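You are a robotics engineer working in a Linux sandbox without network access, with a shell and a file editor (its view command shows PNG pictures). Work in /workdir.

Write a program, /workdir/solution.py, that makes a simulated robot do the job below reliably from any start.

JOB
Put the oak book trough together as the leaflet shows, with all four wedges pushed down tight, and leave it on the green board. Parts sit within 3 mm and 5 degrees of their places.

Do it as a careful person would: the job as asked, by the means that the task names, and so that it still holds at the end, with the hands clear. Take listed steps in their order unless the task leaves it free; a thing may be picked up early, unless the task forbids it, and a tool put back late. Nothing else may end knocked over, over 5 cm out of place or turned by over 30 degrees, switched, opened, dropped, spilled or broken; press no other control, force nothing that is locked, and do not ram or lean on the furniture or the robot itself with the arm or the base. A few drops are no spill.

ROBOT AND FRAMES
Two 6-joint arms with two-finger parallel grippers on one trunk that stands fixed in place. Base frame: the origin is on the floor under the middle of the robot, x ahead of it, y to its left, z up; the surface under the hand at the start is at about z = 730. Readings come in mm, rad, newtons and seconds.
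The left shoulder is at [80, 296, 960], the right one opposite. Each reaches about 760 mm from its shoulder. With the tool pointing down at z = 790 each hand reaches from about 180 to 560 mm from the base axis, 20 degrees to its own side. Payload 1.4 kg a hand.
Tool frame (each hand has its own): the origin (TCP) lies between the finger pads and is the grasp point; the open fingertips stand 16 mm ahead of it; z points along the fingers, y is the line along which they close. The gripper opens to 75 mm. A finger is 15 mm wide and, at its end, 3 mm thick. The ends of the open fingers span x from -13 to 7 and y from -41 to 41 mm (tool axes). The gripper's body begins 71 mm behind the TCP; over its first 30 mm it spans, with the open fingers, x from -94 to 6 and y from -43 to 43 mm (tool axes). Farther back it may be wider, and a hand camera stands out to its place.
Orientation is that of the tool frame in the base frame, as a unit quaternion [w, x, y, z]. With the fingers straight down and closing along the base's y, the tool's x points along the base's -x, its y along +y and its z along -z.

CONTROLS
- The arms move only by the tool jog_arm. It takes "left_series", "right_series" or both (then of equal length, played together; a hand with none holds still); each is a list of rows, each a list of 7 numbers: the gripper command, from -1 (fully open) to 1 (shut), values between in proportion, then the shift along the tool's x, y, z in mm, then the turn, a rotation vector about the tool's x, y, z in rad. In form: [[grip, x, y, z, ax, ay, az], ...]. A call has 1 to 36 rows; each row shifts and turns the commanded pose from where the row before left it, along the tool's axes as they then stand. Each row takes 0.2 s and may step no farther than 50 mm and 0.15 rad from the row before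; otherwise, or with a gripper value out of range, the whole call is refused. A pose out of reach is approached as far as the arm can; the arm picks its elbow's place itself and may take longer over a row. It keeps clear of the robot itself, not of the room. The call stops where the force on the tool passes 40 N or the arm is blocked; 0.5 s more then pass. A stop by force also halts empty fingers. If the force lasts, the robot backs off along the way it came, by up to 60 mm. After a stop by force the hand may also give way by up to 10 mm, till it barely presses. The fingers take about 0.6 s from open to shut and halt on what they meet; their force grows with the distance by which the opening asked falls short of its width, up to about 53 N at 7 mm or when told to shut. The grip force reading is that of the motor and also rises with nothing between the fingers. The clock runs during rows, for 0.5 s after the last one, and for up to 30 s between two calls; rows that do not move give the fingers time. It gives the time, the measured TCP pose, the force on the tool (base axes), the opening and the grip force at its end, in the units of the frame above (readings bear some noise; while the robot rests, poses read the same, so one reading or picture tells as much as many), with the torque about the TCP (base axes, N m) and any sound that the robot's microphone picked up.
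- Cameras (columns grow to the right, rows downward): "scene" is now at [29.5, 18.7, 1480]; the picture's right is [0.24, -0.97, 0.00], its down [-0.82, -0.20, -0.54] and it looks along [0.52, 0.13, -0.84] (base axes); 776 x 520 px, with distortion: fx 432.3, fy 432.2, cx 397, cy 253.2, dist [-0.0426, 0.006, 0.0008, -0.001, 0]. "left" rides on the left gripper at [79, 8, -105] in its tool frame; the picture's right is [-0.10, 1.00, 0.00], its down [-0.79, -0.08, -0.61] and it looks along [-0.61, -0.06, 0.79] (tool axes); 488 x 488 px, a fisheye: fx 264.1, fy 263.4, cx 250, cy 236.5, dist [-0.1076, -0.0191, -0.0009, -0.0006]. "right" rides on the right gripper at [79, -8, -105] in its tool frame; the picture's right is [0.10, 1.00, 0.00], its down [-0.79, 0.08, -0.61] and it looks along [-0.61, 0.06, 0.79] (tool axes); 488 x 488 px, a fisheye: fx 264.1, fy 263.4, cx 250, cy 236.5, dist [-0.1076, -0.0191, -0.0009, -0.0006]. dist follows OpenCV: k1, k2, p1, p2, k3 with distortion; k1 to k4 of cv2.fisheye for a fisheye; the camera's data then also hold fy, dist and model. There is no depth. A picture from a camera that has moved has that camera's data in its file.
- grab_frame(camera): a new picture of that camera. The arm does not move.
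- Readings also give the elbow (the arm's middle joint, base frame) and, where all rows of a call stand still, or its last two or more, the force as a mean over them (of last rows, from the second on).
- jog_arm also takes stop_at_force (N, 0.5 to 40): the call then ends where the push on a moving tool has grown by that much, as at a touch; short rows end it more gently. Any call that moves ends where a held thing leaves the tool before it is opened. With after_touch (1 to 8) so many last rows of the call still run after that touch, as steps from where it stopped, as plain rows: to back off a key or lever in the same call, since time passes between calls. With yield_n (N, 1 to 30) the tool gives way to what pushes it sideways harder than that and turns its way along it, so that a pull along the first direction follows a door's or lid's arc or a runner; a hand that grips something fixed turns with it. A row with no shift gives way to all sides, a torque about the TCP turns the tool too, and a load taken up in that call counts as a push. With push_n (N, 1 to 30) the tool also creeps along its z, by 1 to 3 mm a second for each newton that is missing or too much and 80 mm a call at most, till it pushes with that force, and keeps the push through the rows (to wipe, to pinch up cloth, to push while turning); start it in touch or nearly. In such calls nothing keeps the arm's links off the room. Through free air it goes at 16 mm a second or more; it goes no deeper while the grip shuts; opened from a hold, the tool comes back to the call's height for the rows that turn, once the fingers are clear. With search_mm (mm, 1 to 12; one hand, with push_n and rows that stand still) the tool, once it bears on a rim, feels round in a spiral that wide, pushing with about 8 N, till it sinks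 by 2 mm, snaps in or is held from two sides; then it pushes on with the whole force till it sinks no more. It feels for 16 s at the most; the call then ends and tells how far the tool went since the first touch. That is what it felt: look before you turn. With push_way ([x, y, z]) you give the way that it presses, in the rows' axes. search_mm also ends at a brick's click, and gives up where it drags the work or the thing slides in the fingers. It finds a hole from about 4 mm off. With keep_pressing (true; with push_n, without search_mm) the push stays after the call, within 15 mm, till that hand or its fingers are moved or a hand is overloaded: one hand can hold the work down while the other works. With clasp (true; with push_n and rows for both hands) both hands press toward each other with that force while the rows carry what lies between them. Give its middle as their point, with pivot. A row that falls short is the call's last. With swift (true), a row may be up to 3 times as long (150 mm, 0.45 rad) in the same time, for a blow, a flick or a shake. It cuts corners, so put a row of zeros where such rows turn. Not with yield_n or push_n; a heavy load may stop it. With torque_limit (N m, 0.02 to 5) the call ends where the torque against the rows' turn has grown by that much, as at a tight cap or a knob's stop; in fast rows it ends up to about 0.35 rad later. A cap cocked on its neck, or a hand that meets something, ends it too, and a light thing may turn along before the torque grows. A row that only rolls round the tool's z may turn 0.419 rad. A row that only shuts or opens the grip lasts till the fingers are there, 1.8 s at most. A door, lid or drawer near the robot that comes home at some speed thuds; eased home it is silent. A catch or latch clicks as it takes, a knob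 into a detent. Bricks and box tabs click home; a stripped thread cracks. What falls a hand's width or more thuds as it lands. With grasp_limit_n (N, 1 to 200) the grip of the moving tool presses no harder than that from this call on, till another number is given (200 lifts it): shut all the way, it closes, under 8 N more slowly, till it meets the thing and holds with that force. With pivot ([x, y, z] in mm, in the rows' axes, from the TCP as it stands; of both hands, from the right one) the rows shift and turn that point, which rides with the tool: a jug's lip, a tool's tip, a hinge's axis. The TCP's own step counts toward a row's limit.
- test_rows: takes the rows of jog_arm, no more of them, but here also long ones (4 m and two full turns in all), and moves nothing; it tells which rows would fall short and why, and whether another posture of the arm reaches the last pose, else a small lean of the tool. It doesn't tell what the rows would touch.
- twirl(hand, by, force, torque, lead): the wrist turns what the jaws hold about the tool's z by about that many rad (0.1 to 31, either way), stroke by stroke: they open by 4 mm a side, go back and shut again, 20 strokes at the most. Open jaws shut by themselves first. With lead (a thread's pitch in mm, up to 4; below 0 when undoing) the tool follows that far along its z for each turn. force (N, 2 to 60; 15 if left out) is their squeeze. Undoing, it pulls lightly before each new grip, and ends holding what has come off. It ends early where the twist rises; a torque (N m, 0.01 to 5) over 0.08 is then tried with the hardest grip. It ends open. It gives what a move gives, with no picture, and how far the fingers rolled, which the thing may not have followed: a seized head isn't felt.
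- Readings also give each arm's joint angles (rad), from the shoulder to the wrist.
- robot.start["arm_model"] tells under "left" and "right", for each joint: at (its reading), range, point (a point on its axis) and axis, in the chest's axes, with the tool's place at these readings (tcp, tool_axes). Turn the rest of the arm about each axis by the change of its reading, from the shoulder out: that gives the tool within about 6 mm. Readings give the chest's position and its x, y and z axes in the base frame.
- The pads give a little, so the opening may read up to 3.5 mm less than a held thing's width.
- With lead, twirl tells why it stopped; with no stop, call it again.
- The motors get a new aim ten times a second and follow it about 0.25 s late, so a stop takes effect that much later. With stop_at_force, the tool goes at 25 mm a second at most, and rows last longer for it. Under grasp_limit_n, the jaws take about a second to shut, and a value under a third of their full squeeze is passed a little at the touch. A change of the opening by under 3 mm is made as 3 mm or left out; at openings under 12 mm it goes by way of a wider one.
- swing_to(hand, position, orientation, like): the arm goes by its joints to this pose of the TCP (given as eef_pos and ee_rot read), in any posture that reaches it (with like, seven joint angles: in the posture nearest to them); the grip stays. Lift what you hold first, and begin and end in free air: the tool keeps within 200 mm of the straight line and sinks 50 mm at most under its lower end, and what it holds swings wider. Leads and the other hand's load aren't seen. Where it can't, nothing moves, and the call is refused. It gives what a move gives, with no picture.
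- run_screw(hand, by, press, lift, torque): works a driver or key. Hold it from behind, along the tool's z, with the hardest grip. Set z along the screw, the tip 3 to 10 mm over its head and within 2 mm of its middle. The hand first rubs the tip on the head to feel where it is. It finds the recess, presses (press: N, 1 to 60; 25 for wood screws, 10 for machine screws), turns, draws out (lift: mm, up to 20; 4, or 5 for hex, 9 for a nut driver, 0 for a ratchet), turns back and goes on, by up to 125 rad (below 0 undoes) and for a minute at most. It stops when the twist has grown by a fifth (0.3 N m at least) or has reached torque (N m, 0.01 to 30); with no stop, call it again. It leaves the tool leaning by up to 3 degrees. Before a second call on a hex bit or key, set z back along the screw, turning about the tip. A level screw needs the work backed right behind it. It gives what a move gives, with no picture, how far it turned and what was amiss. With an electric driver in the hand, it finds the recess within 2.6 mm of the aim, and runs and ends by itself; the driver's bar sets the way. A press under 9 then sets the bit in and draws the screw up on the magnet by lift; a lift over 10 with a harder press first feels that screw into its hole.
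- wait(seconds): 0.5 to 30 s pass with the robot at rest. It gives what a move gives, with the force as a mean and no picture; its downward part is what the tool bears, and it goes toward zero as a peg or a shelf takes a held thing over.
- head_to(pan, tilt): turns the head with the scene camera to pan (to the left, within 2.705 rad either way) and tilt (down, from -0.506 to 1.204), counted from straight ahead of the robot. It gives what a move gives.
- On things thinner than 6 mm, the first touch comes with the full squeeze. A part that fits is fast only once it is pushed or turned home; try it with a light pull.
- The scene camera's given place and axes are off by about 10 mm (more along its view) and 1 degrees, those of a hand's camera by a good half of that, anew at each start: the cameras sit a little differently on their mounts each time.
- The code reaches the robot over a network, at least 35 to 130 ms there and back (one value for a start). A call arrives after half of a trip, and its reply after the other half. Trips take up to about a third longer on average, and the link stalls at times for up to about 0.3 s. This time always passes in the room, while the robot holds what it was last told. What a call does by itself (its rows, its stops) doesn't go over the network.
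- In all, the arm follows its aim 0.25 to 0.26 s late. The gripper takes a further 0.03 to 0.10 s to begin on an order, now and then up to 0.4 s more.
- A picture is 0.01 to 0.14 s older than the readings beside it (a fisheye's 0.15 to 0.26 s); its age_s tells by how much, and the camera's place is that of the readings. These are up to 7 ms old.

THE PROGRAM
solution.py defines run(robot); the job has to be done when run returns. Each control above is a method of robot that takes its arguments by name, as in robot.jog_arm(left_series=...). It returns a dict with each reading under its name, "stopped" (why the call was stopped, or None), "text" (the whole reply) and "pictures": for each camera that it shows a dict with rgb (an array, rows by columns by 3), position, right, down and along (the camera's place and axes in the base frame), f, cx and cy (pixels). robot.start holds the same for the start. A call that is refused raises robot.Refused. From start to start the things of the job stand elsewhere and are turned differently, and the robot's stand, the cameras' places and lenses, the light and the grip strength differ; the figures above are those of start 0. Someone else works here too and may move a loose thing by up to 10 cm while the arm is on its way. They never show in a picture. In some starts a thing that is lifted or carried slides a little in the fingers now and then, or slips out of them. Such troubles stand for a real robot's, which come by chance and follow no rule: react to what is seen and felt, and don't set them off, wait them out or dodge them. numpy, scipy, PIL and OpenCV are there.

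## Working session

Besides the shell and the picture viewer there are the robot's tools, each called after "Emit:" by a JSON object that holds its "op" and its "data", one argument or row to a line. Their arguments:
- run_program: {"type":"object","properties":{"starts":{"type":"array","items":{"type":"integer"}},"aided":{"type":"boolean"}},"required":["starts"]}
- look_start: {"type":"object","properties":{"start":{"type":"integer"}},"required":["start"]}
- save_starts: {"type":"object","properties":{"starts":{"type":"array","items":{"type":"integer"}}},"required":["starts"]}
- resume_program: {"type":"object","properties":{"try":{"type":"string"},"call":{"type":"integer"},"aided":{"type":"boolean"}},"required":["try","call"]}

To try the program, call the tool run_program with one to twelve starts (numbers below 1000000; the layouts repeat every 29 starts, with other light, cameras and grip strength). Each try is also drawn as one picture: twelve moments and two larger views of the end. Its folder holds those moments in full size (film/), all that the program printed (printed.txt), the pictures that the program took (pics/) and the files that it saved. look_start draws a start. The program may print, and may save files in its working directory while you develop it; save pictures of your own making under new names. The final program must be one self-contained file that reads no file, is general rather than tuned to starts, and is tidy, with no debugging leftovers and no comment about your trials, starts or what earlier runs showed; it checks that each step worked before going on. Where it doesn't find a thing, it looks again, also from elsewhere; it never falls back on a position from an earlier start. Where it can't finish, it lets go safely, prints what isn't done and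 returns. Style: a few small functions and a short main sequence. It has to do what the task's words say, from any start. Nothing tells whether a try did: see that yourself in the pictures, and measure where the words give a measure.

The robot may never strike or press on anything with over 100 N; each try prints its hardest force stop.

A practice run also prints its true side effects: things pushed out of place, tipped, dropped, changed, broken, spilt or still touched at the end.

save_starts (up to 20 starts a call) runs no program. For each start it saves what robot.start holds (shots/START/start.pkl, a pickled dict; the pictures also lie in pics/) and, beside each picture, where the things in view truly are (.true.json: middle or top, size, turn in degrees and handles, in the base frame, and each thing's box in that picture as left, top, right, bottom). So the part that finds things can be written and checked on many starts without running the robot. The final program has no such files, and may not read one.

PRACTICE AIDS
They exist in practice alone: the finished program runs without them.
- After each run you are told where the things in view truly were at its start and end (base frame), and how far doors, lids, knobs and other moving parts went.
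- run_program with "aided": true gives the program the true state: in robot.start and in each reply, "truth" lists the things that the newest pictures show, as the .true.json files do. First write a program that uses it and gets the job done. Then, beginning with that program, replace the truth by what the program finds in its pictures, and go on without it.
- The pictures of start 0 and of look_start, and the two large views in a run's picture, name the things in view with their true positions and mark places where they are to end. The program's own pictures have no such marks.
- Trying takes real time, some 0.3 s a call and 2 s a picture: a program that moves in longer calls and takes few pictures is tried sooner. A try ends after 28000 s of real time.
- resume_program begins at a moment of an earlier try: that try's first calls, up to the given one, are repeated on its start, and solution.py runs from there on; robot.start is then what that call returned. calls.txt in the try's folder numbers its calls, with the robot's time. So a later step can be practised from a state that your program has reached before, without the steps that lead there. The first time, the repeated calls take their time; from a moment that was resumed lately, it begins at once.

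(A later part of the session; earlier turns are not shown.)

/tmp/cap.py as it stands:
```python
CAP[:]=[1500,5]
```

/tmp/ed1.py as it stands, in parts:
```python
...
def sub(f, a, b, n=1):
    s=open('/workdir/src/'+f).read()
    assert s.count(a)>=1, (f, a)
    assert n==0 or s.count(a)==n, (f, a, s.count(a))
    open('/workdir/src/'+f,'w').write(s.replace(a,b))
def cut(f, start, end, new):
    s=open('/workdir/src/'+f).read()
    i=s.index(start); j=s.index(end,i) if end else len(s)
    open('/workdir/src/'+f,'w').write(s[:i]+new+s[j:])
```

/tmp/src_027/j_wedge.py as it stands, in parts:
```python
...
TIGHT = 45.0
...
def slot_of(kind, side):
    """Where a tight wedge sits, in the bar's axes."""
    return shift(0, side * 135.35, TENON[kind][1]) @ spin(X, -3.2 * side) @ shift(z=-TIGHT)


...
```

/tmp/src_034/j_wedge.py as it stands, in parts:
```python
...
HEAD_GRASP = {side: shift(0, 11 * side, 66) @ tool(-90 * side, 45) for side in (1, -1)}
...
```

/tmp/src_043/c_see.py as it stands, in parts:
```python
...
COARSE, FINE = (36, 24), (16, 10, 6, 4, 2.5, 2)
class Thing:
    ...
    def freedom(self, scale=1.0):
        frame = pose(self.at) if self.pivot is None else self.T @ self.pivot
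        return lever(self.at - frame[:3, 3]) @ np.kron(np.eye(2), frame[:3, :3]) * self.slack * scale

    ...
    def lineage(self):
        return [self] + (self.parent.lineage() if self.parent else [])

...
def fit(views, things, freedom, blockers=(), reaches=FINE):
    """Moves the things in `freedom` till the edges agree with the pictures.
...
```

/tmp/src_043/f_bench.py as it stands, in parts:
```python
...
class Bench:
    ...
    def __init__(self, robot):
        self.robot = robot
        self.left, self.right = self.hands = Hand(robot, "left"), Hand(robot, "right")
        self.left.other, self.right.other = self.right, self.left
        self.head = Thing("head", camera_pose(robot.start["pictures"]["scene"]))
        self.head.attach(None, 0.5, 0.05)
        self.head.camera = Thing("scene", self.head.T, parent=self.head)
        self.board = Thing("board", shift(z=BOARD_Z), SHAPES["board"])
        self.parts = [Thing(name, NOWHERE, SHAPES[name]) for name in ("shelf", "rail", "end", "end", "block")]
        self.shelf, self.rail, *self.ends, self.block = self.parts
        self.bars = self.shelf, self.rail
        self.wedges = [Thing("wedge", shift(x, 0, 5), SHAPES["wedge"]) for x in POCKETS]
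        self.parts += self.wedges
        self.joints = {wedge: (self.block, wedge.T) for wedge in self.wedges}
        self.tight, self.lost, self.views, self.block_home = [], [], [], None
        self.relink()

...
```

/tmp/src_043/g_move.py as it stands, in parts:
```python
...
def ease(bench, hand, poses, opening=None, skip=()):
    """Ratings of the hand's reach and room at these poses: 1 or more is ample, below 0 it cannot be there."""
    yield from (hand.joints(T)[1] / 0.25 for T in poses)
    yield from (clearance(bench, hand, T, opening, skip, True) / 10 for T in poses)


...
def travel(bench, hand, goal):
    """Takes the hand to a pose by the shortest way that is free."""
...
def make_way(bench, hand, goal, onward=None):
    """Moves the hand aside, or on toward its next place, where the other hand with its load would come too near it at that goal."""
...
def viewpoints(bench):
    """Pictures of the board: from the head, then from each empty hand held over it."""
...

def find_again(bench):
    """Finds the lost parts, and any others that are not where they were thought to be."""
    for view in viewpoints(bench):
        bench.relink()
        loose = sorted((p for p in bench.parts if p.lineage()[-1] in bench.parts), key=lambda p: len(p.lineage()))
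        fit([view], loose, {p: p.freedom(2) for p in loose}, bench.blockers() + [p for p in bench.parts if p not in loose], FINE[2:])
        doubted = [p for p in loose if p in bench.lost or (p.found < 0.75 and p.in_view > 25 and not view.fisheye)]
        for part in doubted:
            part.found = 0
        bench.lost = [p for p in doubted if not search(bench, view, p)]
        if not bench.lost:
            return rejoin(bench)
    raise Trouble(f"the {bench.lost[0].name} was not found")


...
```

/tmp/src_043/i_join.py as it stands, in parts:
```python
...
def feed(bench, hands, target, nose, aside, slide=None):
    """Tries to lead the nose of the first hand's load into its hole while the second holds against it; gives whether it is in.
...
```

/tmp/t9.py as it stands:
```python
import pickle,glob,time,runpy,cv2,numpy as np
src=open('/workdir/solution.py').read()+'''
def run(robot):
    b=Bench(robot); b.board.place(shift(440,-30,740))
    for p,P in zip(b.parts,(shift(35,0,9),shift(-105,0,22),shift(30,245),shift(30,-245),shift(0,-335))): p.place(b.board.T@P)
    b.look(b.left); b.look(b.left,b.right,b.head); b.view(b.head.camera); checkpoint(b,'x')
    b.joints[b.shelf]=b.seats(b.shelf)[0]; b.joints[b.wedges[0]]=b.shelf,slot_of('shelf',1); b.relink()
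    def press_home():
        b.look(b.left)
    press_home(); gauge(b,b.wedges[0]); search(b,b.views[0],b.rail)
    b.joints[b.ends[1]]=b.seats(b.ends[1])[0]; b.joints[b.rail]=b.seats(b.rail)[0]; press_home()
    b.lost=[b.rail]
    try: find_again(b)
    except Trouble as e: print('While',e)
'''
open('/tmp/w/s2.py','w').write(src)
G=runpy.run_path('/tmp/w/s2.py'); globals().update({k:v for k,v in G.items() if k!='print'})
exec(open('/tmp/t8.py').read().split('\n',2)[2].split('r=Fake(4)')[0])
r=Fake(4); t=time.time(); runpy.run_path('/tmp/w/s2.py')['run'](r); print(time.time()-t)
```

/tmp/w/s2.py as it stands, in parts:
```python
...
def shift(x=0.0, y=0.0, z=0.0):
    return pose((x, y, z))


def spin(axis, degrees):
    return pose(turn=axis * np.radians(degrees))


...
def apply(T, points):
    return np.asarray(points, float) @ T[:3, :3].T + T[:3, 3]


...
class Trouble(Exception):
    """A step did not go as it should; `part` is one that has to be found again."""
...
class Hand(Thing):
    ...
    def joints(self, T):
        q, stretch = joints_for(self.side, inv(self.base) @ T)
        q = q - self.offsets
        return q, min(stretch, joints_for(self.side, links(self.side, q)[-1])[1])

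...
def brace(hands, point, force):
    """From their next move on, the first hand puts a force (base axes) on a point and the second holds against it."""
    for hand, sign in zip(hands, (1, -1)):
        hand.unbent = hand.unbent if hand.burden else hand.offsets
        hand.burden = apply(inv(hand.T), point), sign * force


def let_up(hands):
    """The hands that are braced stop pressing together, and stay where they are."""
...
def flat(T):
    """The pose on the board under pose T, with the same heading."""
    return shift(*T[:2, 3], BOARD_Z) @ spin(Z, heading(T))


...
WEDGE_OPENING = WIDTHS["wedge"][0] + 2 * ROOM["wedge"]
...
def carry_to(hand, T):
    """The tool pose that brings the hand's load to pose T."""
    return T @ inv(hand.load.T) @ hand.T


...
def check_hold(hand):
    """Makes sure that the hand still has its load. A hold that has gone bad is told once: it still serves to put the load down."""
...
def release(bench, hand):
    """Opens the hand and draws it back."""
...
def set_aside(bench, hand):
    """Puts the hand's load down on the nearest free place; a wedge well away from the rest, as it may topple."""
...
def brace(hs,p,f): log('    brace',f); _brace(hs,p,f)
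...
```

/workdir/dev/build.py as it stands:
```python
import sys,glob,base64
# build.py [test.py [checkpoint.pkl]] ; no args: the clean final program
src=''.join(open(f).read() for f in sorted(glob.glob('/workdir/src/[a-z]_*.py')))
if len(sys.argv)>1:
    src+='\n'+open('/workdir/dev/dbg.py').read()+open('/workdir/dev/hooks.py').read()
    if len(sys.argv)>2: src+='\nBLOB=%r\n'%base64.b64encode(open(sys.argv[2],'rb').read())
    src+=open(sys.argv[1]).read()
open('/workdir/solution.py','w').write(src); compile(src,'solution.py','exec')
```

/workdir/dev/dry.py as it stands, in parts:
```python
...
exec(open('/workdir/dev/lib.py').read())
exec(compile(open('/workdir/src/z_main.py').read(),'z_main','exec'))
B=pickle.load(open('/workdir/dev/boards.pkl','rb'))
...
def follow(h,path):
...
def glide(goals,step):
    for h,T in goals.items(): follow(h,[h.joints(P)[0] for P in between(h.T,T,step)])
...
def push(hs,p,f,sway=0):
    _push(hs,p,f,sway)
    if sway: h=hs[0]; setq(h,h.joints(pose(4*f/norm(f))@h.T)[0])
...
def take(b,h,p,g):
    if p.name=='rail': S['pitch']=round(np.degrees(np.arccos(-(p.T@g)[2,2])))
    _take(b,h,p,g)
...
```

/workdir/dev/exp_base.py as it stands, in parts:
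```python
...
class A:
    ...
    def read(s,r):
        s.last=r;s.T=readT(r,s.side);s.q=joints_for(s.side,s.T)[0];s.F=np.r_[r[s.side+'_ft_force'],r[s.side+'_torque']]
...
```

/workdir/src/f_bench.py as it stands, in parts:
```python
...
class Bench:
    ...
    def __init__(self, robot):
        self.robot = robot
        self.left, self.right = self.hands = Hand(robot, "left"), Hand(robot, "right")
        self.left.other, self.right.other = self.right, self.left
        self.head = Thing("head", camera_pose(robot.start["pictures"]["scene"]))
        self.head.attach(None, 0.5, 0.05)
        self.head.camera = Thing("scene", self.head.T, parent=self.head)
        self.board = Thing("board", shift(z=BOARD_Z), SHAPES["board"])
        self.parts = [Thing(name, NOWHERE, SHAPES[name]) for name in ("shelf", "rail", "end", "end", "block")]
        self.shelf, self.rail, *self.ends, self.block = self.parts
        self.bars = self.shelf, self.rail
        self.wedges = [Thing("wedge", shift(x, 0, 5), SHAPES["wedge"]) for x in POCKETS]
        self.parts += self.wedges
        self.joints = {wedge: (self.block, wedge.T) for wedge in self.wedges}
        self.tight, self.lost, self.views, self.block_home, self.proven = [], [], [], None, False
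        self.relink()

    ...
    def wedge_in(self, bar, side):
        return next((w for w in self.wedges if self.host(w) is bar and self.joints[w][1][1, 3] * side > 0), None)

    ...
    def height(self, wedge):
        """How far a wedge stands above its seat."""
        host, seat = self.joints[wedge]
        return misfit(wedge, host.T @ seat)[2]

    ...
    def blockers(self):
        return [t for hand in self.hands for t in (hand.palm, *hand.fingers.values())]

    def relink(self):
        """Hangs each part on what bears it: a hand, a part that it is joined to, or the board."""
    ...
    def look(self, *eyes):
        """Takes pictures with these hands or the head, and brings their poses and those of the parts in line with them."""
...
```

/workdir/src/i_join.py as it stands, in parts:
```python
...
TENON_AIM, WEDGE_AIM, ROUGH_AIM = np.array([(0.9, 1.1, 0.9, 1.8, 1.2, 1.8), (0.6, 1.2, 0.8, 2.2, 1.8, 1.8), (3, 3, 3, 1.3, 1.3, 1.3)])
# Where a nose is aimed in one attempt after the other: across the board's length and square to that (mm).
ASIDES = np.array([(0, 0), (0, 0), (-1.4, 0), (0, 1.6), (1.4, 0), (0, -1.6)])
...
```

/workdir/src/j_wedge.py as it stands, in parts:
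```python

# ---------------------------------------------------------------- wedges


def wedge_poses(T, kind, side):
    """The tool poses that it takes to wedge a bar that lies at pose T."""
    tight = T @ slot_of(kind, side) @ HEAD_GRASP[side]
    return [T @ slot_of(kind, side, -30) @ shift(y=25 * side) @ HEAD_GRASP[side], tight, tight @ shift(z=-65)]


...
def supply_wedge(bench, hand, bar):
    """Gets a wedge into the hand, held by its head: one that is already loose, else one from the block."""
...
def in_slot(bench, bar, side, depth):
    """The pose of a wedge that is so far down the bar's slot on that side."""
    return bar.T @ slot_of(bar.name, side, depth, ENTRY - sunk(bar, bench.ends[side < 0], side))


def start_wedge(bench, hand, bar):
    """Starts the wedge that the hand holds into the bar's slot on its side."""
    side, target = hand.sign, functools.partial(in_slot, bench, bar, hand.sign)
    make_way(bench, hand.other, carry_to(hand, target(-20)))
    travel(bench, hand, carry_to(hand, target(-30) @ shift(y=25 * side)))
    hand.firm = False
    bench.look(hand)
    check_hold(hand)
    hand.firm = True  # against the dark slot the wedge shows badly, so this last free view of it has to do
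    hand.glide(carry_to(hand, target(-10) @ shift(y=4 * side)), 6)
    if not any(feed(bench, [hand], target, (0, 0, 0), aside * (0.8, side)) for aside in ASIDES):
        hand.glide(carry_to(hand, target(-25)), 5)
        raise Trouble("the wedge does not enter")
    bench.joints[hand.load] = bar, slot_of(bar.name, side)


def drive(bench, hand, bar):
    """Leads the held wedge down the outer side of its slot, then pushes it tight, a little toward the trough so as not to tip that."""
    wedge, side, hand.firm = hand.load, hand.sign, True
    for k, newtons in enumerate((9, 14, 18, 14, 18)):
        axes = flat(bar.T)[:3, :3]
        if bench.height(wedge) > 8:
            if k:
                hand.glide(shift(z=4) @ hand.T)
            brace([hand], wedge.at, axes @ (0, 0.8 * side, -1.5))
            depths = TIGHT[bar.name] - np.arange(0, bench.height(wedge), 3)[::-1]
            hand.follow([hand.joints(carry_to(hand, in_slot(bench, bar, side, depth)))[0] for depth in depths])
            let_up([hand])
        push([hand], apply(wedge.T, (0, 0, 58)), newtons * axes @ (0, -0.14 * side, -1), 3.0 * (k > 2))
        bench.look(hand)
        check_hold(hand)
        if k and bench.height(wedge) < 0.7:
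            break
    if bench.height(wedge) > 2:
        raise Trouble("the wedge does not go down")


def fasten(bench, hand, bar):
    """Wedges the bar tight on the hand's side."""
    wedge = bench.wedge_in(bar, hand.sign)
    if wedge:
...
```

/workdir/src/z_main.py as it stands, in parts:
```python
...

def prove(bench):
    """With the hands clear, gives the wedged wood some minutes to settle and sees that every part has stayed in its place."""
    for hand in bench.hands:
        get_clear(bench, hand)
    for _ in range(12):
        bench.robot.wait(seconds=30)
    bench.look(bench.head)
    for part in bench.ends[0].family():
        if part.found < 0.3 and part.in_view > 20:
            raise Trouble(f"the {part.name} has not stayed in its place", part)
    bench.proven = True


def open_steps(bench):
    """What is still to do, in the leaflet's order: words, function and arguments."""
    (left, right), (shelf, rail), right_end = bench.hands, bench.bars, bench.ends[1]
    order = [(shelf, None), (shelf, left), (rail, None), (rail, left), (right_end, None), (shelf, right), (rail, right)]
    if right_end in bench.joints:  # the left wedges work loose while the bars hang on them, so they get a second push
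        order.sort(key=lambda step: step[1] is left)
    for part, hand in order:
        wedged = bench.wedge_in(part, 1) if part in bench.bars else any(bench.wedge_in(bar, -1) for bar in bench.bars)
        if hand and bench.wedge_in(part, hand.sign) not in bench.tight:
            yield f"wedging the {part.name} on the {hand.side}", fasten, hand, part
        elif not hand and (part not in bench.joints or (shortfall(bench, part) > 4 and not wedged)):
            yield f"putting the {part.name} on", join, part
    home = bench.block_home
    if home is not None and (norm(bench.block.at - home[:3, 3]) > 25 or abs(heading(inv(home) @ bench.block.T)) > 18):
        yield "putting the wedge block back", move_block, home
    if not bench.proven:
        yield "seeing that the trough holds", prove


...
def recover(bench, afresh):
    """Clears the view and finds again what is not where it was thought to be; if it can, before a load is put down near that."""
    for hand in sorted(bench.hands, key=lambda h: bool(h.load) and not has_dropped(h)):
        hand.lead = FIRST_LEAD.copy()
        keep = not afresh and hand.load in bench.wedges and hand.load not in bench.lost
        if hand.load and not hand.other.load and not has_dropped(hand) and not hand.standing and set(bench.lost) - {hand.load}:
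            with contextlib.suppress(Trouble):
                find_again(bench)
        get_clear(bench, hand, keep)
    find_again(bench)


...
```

View /tmp/a.png

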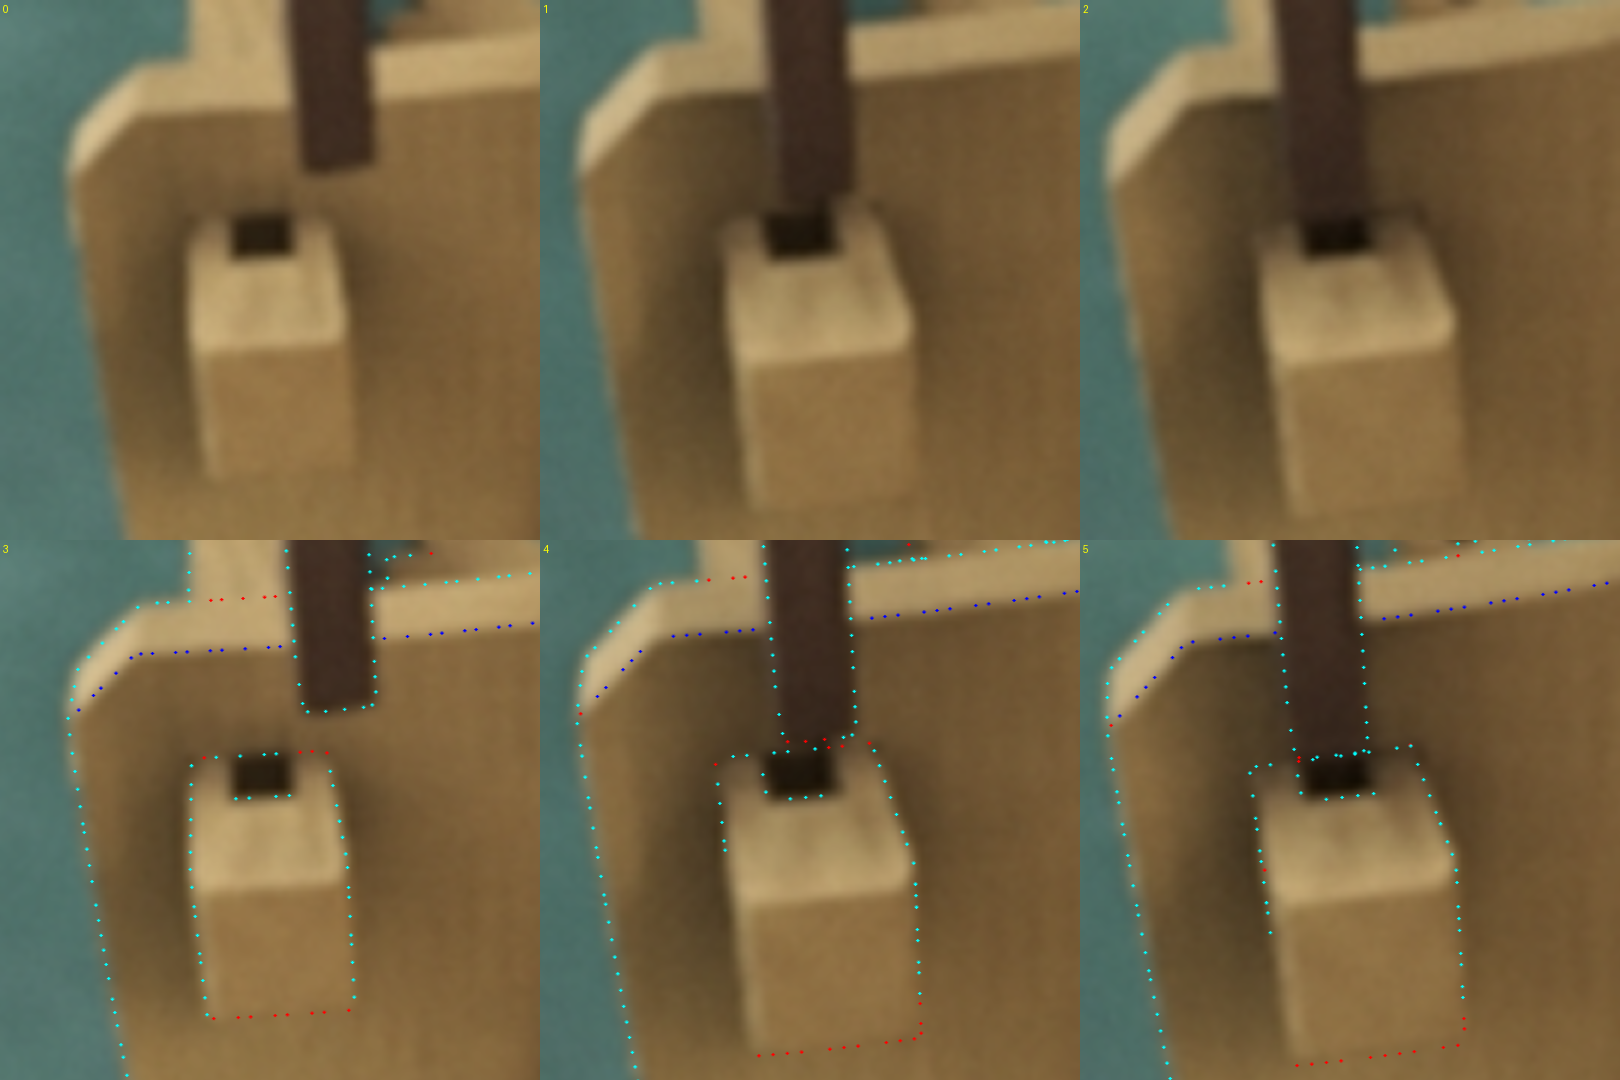

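```bash
cd /workdir; python3 - <<'E'
exec(open('/tmp/ed1.py').read())
cut('z_main.py','def prove(bench):','def open_steps(bench):','')
sub('z_main.py','''    if not bench.proven:
        yield "seeing that the trough holds", prove
''','')
sub('f_bench.py','self.tight, self.lost, self.views, self.block_home, self.proven = [], [], [], None, False','self.tight, self.lost, self.views, self.block_home = [], [], [], None')
cut('j_wedge.py','def start_wedge(',None,'''def start_wedge(bench, hand, bar):
    """Starts the wedge that the hand holds into the bar's slot on its side."""
    side = hand.sign

    def target(depth, lean=0):
        return in_slot(bench, bar, side, depth) @ spin(X, -lean * side)
    make_way(bench, hand.other, carry_to(hand, target(-20)))
    travel(bench, hand, carry_to(hand, target(-30) @ shift(y=25 * side)))
    hand.firm = False
    bench.look(hand)
    check_hold(hand)
    hand.firm = True  # against the dark slot the wedge shows badly, so this last free view of it has to do
    hand.glide(carry_to(hand, target(-10) @ shift(y=4 * side)), 6)
    if not any(feed(bench, [hand], functools.partial(target, lean=lean), (0, 0, 0), (back, out * side)) for back, out, lean in WEDGE_ASIDES):
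        hand.glide(carry_to(hand, target(-25)), 5)
        raise Trouble("the wedge does not enter")
    bench.joints[hand.load] = bar, slot_of(bar.name, side)


def drive(bench, hand, bar, forces):
    """Leads the held wedge down the outer side of its slot, then pushes it ever harder till it bears. Gives whether it does.

    The push goes a little toward the trough, so as not to tip that. A wedge that a bar is to hang on gets the full force."""
    wedge, side, hand.firm = hand.load, hand.sign, True
    for k, newtons in enumerate(forces):
        axes = flat(bar.T)[:3, :3]
        if bench.height(wedge) > 8:
            if k:
                hand.glide(shift(z=4) @ hand.T)
            brace([hand], wedge.at, axes @ (0, 0.8 * side, -1.5))
            depths = TIGHT[bar.name] - np.arange(0, bench.height(wedge), 3)[::-1]
            hand.follow([hand.joints(carry_to(hand, in_slot(bench, bar, side, depth)))[0] for depth in depths])
            let_up([hand])
        push([hand], apply(wedge.T, (0, 0, 58)), newtons * axes @ (0, -0.14 * side, -1))
        bench.look(hand)
        check_hold(hand)
        if bench.height(wedge) < 0.6 and (bench.ends[1] in bench.joints or newtons > 10):
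            break
    return bench.height(wedge) < 1.2


def fasten(bench, hand, bar):
    """Wedges the bar tight on the hand's side. A wedge that sticks in its slot is let go, to be taken afresh."""
    wedge, forces = bench.wedge_in(bar, hand.sign), (4, 8, 13, 18)
    if wedge is None:
        supply_wedge(bench, hand, bar)
        start_wedge(bench, hand, bar)
        forces = forces[:-1]
    elif bench.height(wedge) < 1.2 and min(ease(bench, hand, wedge_poses(bar.T, bar.name, hand.sign)[1:], WEDGE_OPENING, bench.parts)) < 0.1:
        return bench.tight.append(wedge)  # out of reach by now, but seen to be down
    else:
        if hand.load:
            set_aside(bench, hand)
        take(bench, hand, wedge, HEAD_GRASP[hand.sign])
    if drive(bench, hand, bar, forces):
        bench.tight.append(hand.load)
    release(bench, hand)
''')
sub('j_wedge.py','''# ---------------------------------------------------------------- wedges

''','''# ---------------------------------------------------------------- wedges

# How a wedge is aimed in one attempt after the other: to the back and away from the end (mm), and with how much more lean (degrees).
WEDGE_ASIDES = [(-0.5, 0, 0), (-1.4, 0, 2), (-0.5, -1.5, 6), (0.7, 0, 2), (-0.5, 1.6, 4), (-1.8, -1.5, 6)]

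''')
sub('i_join.py','# Where a nose is aimed in one attempt','# Where a tenon is aimed in one attempt')
cut('g_move.py','def find_again(bench):','        for part in doubted:','''def find_again(bench, clear_view=True):
    """Finds the lost parts and, with a clear view, any others that are not where they were thought to be."""
    for view in viewpoints(bench):
        bench.relink()
        loose = [p for p in bench.parts if p.lineage()[-1] in bench.parts]
        loose.sort(key=lambda p: len(p.lineage()))
        fit([view], loose, {p: p.freedom(2) for p in loose}, bench.blockers() + [p for p in bench.parts if p not in loose], FINE[2:])
        doubted = [p for p in loose if p in bench.lost or (p.found < 0.75 and p.in_view > 25 and clear_view and not view.fisheye)]
        doubted.sort(key=lambda p: (len(p.lineage()), -p.found))
''')
sub('z_main.py','''                find_again(bench)
        get_clear''','''                find_again(bench, clear_view=False)
        get_clear''')
E
sed -n '/^def find_again/,/^def survey/p' src/g_move.py; cat src/c_see.py | sed -n 1,185p
```

```text
def find_again(bench, clear_view=True):
    """Finds the lost parts and, with a clear view, any others that are not where they were thought to be."""
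    for view in viewpoints(bench):
        bench.relink()
        loose = [p for p in bench.parts if p.lineage()[-1] in bench.parts]
        loose.sort(key=lambda p: len(p.lineage()))
        fit([view], loose, {p: p.freedom(2) for p in loose}, bench.blockers() + [p for p in bench.parts if p not in loose], FINE[2:])
        doubted = [p for p in loose if p in bench.lost or (p.found < 0.75 and p.in_view > 25 and clear_view and not view.fisheye)]
        doubted.sort(key=lambda p: (len(p.lineage()), -p.found))
        for part in doubted:
            part.found = 0
        bench.lost = [p for p in doubted if not search(bench, view, p)]
        if not bench.lost:
            return rejoin(bench)
    raise Trouble(f"the {bench.lost[0].name} was not found")


def survey(bench):


# ---------------------------------------------------------------- seeing

COARSE, FINE = (36, 24), (16, 10, 6, 4, 2.5, 2)


class Thing:
    """Something with a pose: a part, a hand or a camera. It moves with its parent."""

    def __init__(self, name, T, shape=None, parent=None):
        self.name, self.T, self.shape = name, T, shape
        self.parent, self.children = None, []
        self.found, self.in_view, self.handled = 0.0, 0, False
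        self.attach(parent, 0, 0)

    def attach(self, parent, mm, degrees, frame=None):
        """From now on it rides on the parent, and may stray by so much along and about the frame's axes, else the base's."""
        if self.parent:
            self.parent.children.remove(self)
        if parent:
            parent.children.append(self)
        self.parent, self.slack = parent, np.r_[np.ones(3) * mm, np.ones(3) * np.radians(degrees)]
        self.pivot = None if frame is None else inv(self.T) @ frame

    def rest(self):
        if self.handled:
            self.attach(None, (3, 3, 0.4), (0.4, 0.4, 1.5))
        else:
            self.attach(None, (1.5, 1.5, 0), (0, 0, 1))

    def freedom(self, scale=1.0):
        frame = pose(self.at) if self.pivot is None else self.T @ self.pivot
        return lever(self.at - frame[:3, 3]) @ np.kron(np.eye(2), frame[:3, :3]) * self.slack * scale

    def place(self, T):
        motion = T @ inv(self.T)
        for child in self.children:
            child.place(motion @ child.T)
        self.T = pose(T[:3, 3], rotvec(T))

    def lineage(self):
        return [self] + (self.parent.lineage() if self.parent else [])

    def family(self):
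        return [self] + [t for child in self.children for t in child.family()]

    @property
    def at(self):
        return self.T[:3, 3]


def camera_pose(picture):
    T = pose(picture["position"], np.column_stack([picture[k] for k in ("right", "down", "along")]))
    return pose(T[:3, 3], rotvec(T))


def cast(rgb):
    return (rgb + 6) / (rgb[1] + 6)


class View:
    """A picture with its camera."""

    def __init__(self, picture, camera):
        self.lens, self.camera = picture, camera
        self.fisheye = picture["model"] == "fisheye"
        self.rgb = cv2.GaussianBlur(picture["rgb"].astype(np.float32), (0, 0), 0.6)
        if self.fisheye:  # the colour cast shows on the gripper's grey body, or else on the room as a whole
            self.rgb *= np.float32(cast(np.median(self.rgb[400:470, 215:285].reshape(-1, 3), axis=0)) ** -0.8)
        else:
            self.rgb *= np.float32((1.03, 1, 0.93) / cast(self.rgb.mean((0, 1))))

    def project(self, points):
        """Pixels of base-frame points, and whether they fall inside the picture."""
        x, y, z = np.moveaxis(apply(inv(self.camera.T), points), -1, 0)
        k, lens = self.lens["dist"], self.lens
        r = np.hypot(x, y) + 1e-9
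        angle = np.arctan2(r, z)
        if self.fisheye:
            scale = angle * np.polyval([k[3], k[2], k[1], k[0], 1], angle ** 2) / r
            u, v = x * scale, y * scale
        else:
            x, y = x / np.maximum(z, 1), y / np.maximum(z, 1)
            r2 = x * x + y * y
            scale = np.polyval([k[4], k[1], k[0], 1], r2)
            u = x * scale + 2 * k[2] * x * y + k[3] * (r2 + 2 * x * x)
            v = y * scale + 2 * k[3] * x * y + k[2] * (r2 + 2 * y * y)
        u, v = lens["cx"] + lens["f"] * u, lens["cy"] + lens["fy"] * v
        rows, columns = self.rgb.shape[:2]
        inside = (angle < 1.03) & (u > 4) & (v > 4) & (u < columns - 5) & (v < rows - 5)
        return np.stack([u, v], -1), inside

    def sample(self, pixels):
        flat = pixels.reshape(len(pixels), -1, 2).astype(np.float32)
        return cv2.remap(self.rgb, flat, None, cv2.INTER_CUBIC, borderMode=cv2.BORDER_REPLICATE).reshape(pixels.shape[:-1] + (3,)).clip(0)


def likeness(rgb, colour):
    """0 to 1: how well pixels go with a material."""
    red, green, blue = np.moveaxis(np.log(rgb + 6), -1, 0)

    def above(value, level, width):
        return 0.5 + 0.5 * np.tanh((value - level) / width)
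    if colour == "green":
        return above(green - red, 0.07, 0.07) * above(2 * green - red - blue, 0.12, 0.06)
    if colour == "oak":
        depth = np.clip((5.75 - green) / 0.75, 0.4, 1)  # bright light washes the colour out
        return above((red - green) / depth, 0.0, 0.07) * above((red - blue) / depth, 0.25, 0.15)
    if colour == "pale":
        return above(red - green, -0.04, 0.05) * above(red, 4.2, 0.3)
    if colour in ("dark", "drab"):
        return above(red - green, 0.1 if colour == "dark" else -0.08, 0.1) * above(-green, -4.5, 0.3)
    return above(-np.abs(red - blue), -0.3, 0.1) * above(-np.abs(red - green), -0.17, 0.06) * above(-green, -4.7, 0.3)


def visible_edges(view, thing, blockers):
    """Indices of the thing's edge points that the camera sees, and which of them lie on its outline."""
    shape, eye = thing.shape, apply(inv(thing.T), view.camera.at)
    to_eye = eye - shape.points
    distance = norm(to_eye, axis=1)
    a, b = ((side * to_eye).sum(1) / distance for side in (shape.side_a, shape.side_b))
    glare = [0.18 * (side @ thing.T[2, :3] > 0.8) for side in (shape.side_a, shape.side_b)]  # a top seen at a glancing angle shines
    sure = 2.5 / distance  # of a face seen edge-on, either the near or the far edge may make the outline
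    outline = (np.maximum(a - glare[0], b - glare[1]) > sure) & (np.minimum(a, b) < -sure)
    crease = (np.minimum(a, b) > 0.2) & ((shape.side_a * shape.side_b).sum(1) < 0.5)
    points = apply(thing.T, shape.points)
    length = shape.pitch * view.lens["f"] / distance * norm(np.cross(shape.along, to_eye), axis=1) / distance
    spaced = np.diff(np.floor(np.cumsum(length) / 3), prepend=-1) > 0
    index = np.flatnonzero((outline | crease) & spaced & view.project(points)[1])
    for T, blocker in blockers:
        local = inv(T)
        origin = apply(local, view.camera.at)
        index = index[blocker.first_hit(origin, apply(local, points[index]) - origin) > 1 - 0.6 / distance[index]]
    return index, outline[index]


def match_edges(view, thing, index, outline, reach):
    """For each edge point: where it is, its miss in pixels, the miss's change per mm, and a weight."""
    shape, R = thing.shape, thing.T[:3, :3]
    points = apply(thing.T, shape.points[index])
    pixels = view.project(points)[0]
    rate = np.stack([view.project(points + 0.1 * axis)[0] - pixels for axis in (X, Y, Z)], -1) / 0.1
    along = np.einsum("nij,nj->ni", rate, shape.along[index] @ R.T)
    along /= norm(along, axis=1, keepdims=True) + 1e-9
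    out = along[:, ::-1] * [1, -1]
    bulge = np.einsum("nij,nj->ni", rate, (shape.side_a[index] + shape.side_b[index]) @ R.T)
    out *= np.where((out * bulge).sum(1) < 0, -1, 1)[:, None]
    steps = np.arange(-reach - 2, reach + 2.1, 0.5)
    line = pixels[:, None] + steps[:, None] * out[:, None]
    profile = sum(view.sample(line + s * along[:, None]) for s in (-1.2, 0, 1.2)) / 3
    slope = norm(profile[:, 5:-3] - profile[:, 3:-5], axis=2)
    like = likeness(profile, shape.colour)
    inner, outer = like[:, :-8], like[:, 8:]
    fits = np.where(outline[:, None], inner * (1 - 0.8 * outer), 0.3 * np.minimum(inner, outer))
    contrast = slope / (norm(profile[:, 4:-4], axis=2) + 30)
    peak = np.zeros(slope.shape, bool)
    peak[:, 1:-1] = (slope[:, 1:-1] >= slope[:, :-2]) & (slope[:, 1:-1] > slope[:, 2:])
    quality = peak * fits * np.clip((contrast - 0.02) / 0.08, 0, 1)
    best = (quality * np.sqrt(contrast) * np.exp(-0.5 * (steps[4:-4] / (0.7 * reach)) ** 2)).argmax(1).clip(1, slope.shape[1] - 2)
    n = np.arange(len(best))
    left, mid, right = slope[n, best - 1], slope[n, best], slope[n, best + 1]
    miss = steps[4:-4][best] + 0.25 * (left - right) / np.minimum(left - 2 * mid + right, -1e-6)
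    rate = np.einsum("ni,nij->nj", out, rate)
    near = np.hypot(1, 0.25 * norm(rate, axis=1))  # close to the lens, the shape's own errors show
    return points, miss.clip(-reach, reach) / near, rate / near[:, None], quality[n, best]


def edge_misses(views, things, freedom, blockers, reach):
    """The edge points' misses, how the free motions change them, their weights, and a count of hits for each thing."""
    solid = [(t.T, t.shape) for t in [*things, *blockers]]
    rows, misses, weights, tally = [np.zeros((0, 6 * len(freedom)))], [[]], [[]], {t: np.zeros(2) for t in things}
    for view, thing in itertools.product(views, things):
        index, outline = visible_edges(view, thing, solid)
        if len(index):
            points, miss, rate, weight = match_edges(view, thing, index, outline, reach)
            if view.fisheye == views[0].fisheye:
                tally[thing] += ((weight > 0.05) & (np.abs(miss) < 1.3) & outline).sum(), outline.sum()
            signs = {f: (f in thing.lineage()) - (f in view.camera.lineage()) for f in freedom}
            rows.append(np.hstack([s * np.hstack([rate, np.cross(points - f.at, rate)]) @ freedom[f] for f, s in signs.items()]))
            misses.append(miss)
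            weights.append(weight)
    return np.vstack(rows), np.concatenate(misses), np.concatenate(weights), tally
```

```bash
cd /workdir; export OMP_NUM_THREADS=1; timeout 300 python3 dev/dry.py 3 8 2>&1 | tail -4; echo 'CAP[:]=[1700,8]' > /tmp/cap.py; python3 dev/build.py /tmp/cap.py; cd /tmp/w && timeout 500 python3 /tmp/t9.py 2>&1 | tail -5; cp -r /workdir/src /tmp/src_045
```

```text
3 [432.  81.] t=780 pics=181 cpu=18 rail 28 drive/let_up l gap 2.5; drive/let_up r gap 2.5
8 [532.  78.] t=865 pics=203 cpu=19 rail 28 drive/let_up l gap 2.5; drive/let_up r gap 2.5
4.384346008300781
```

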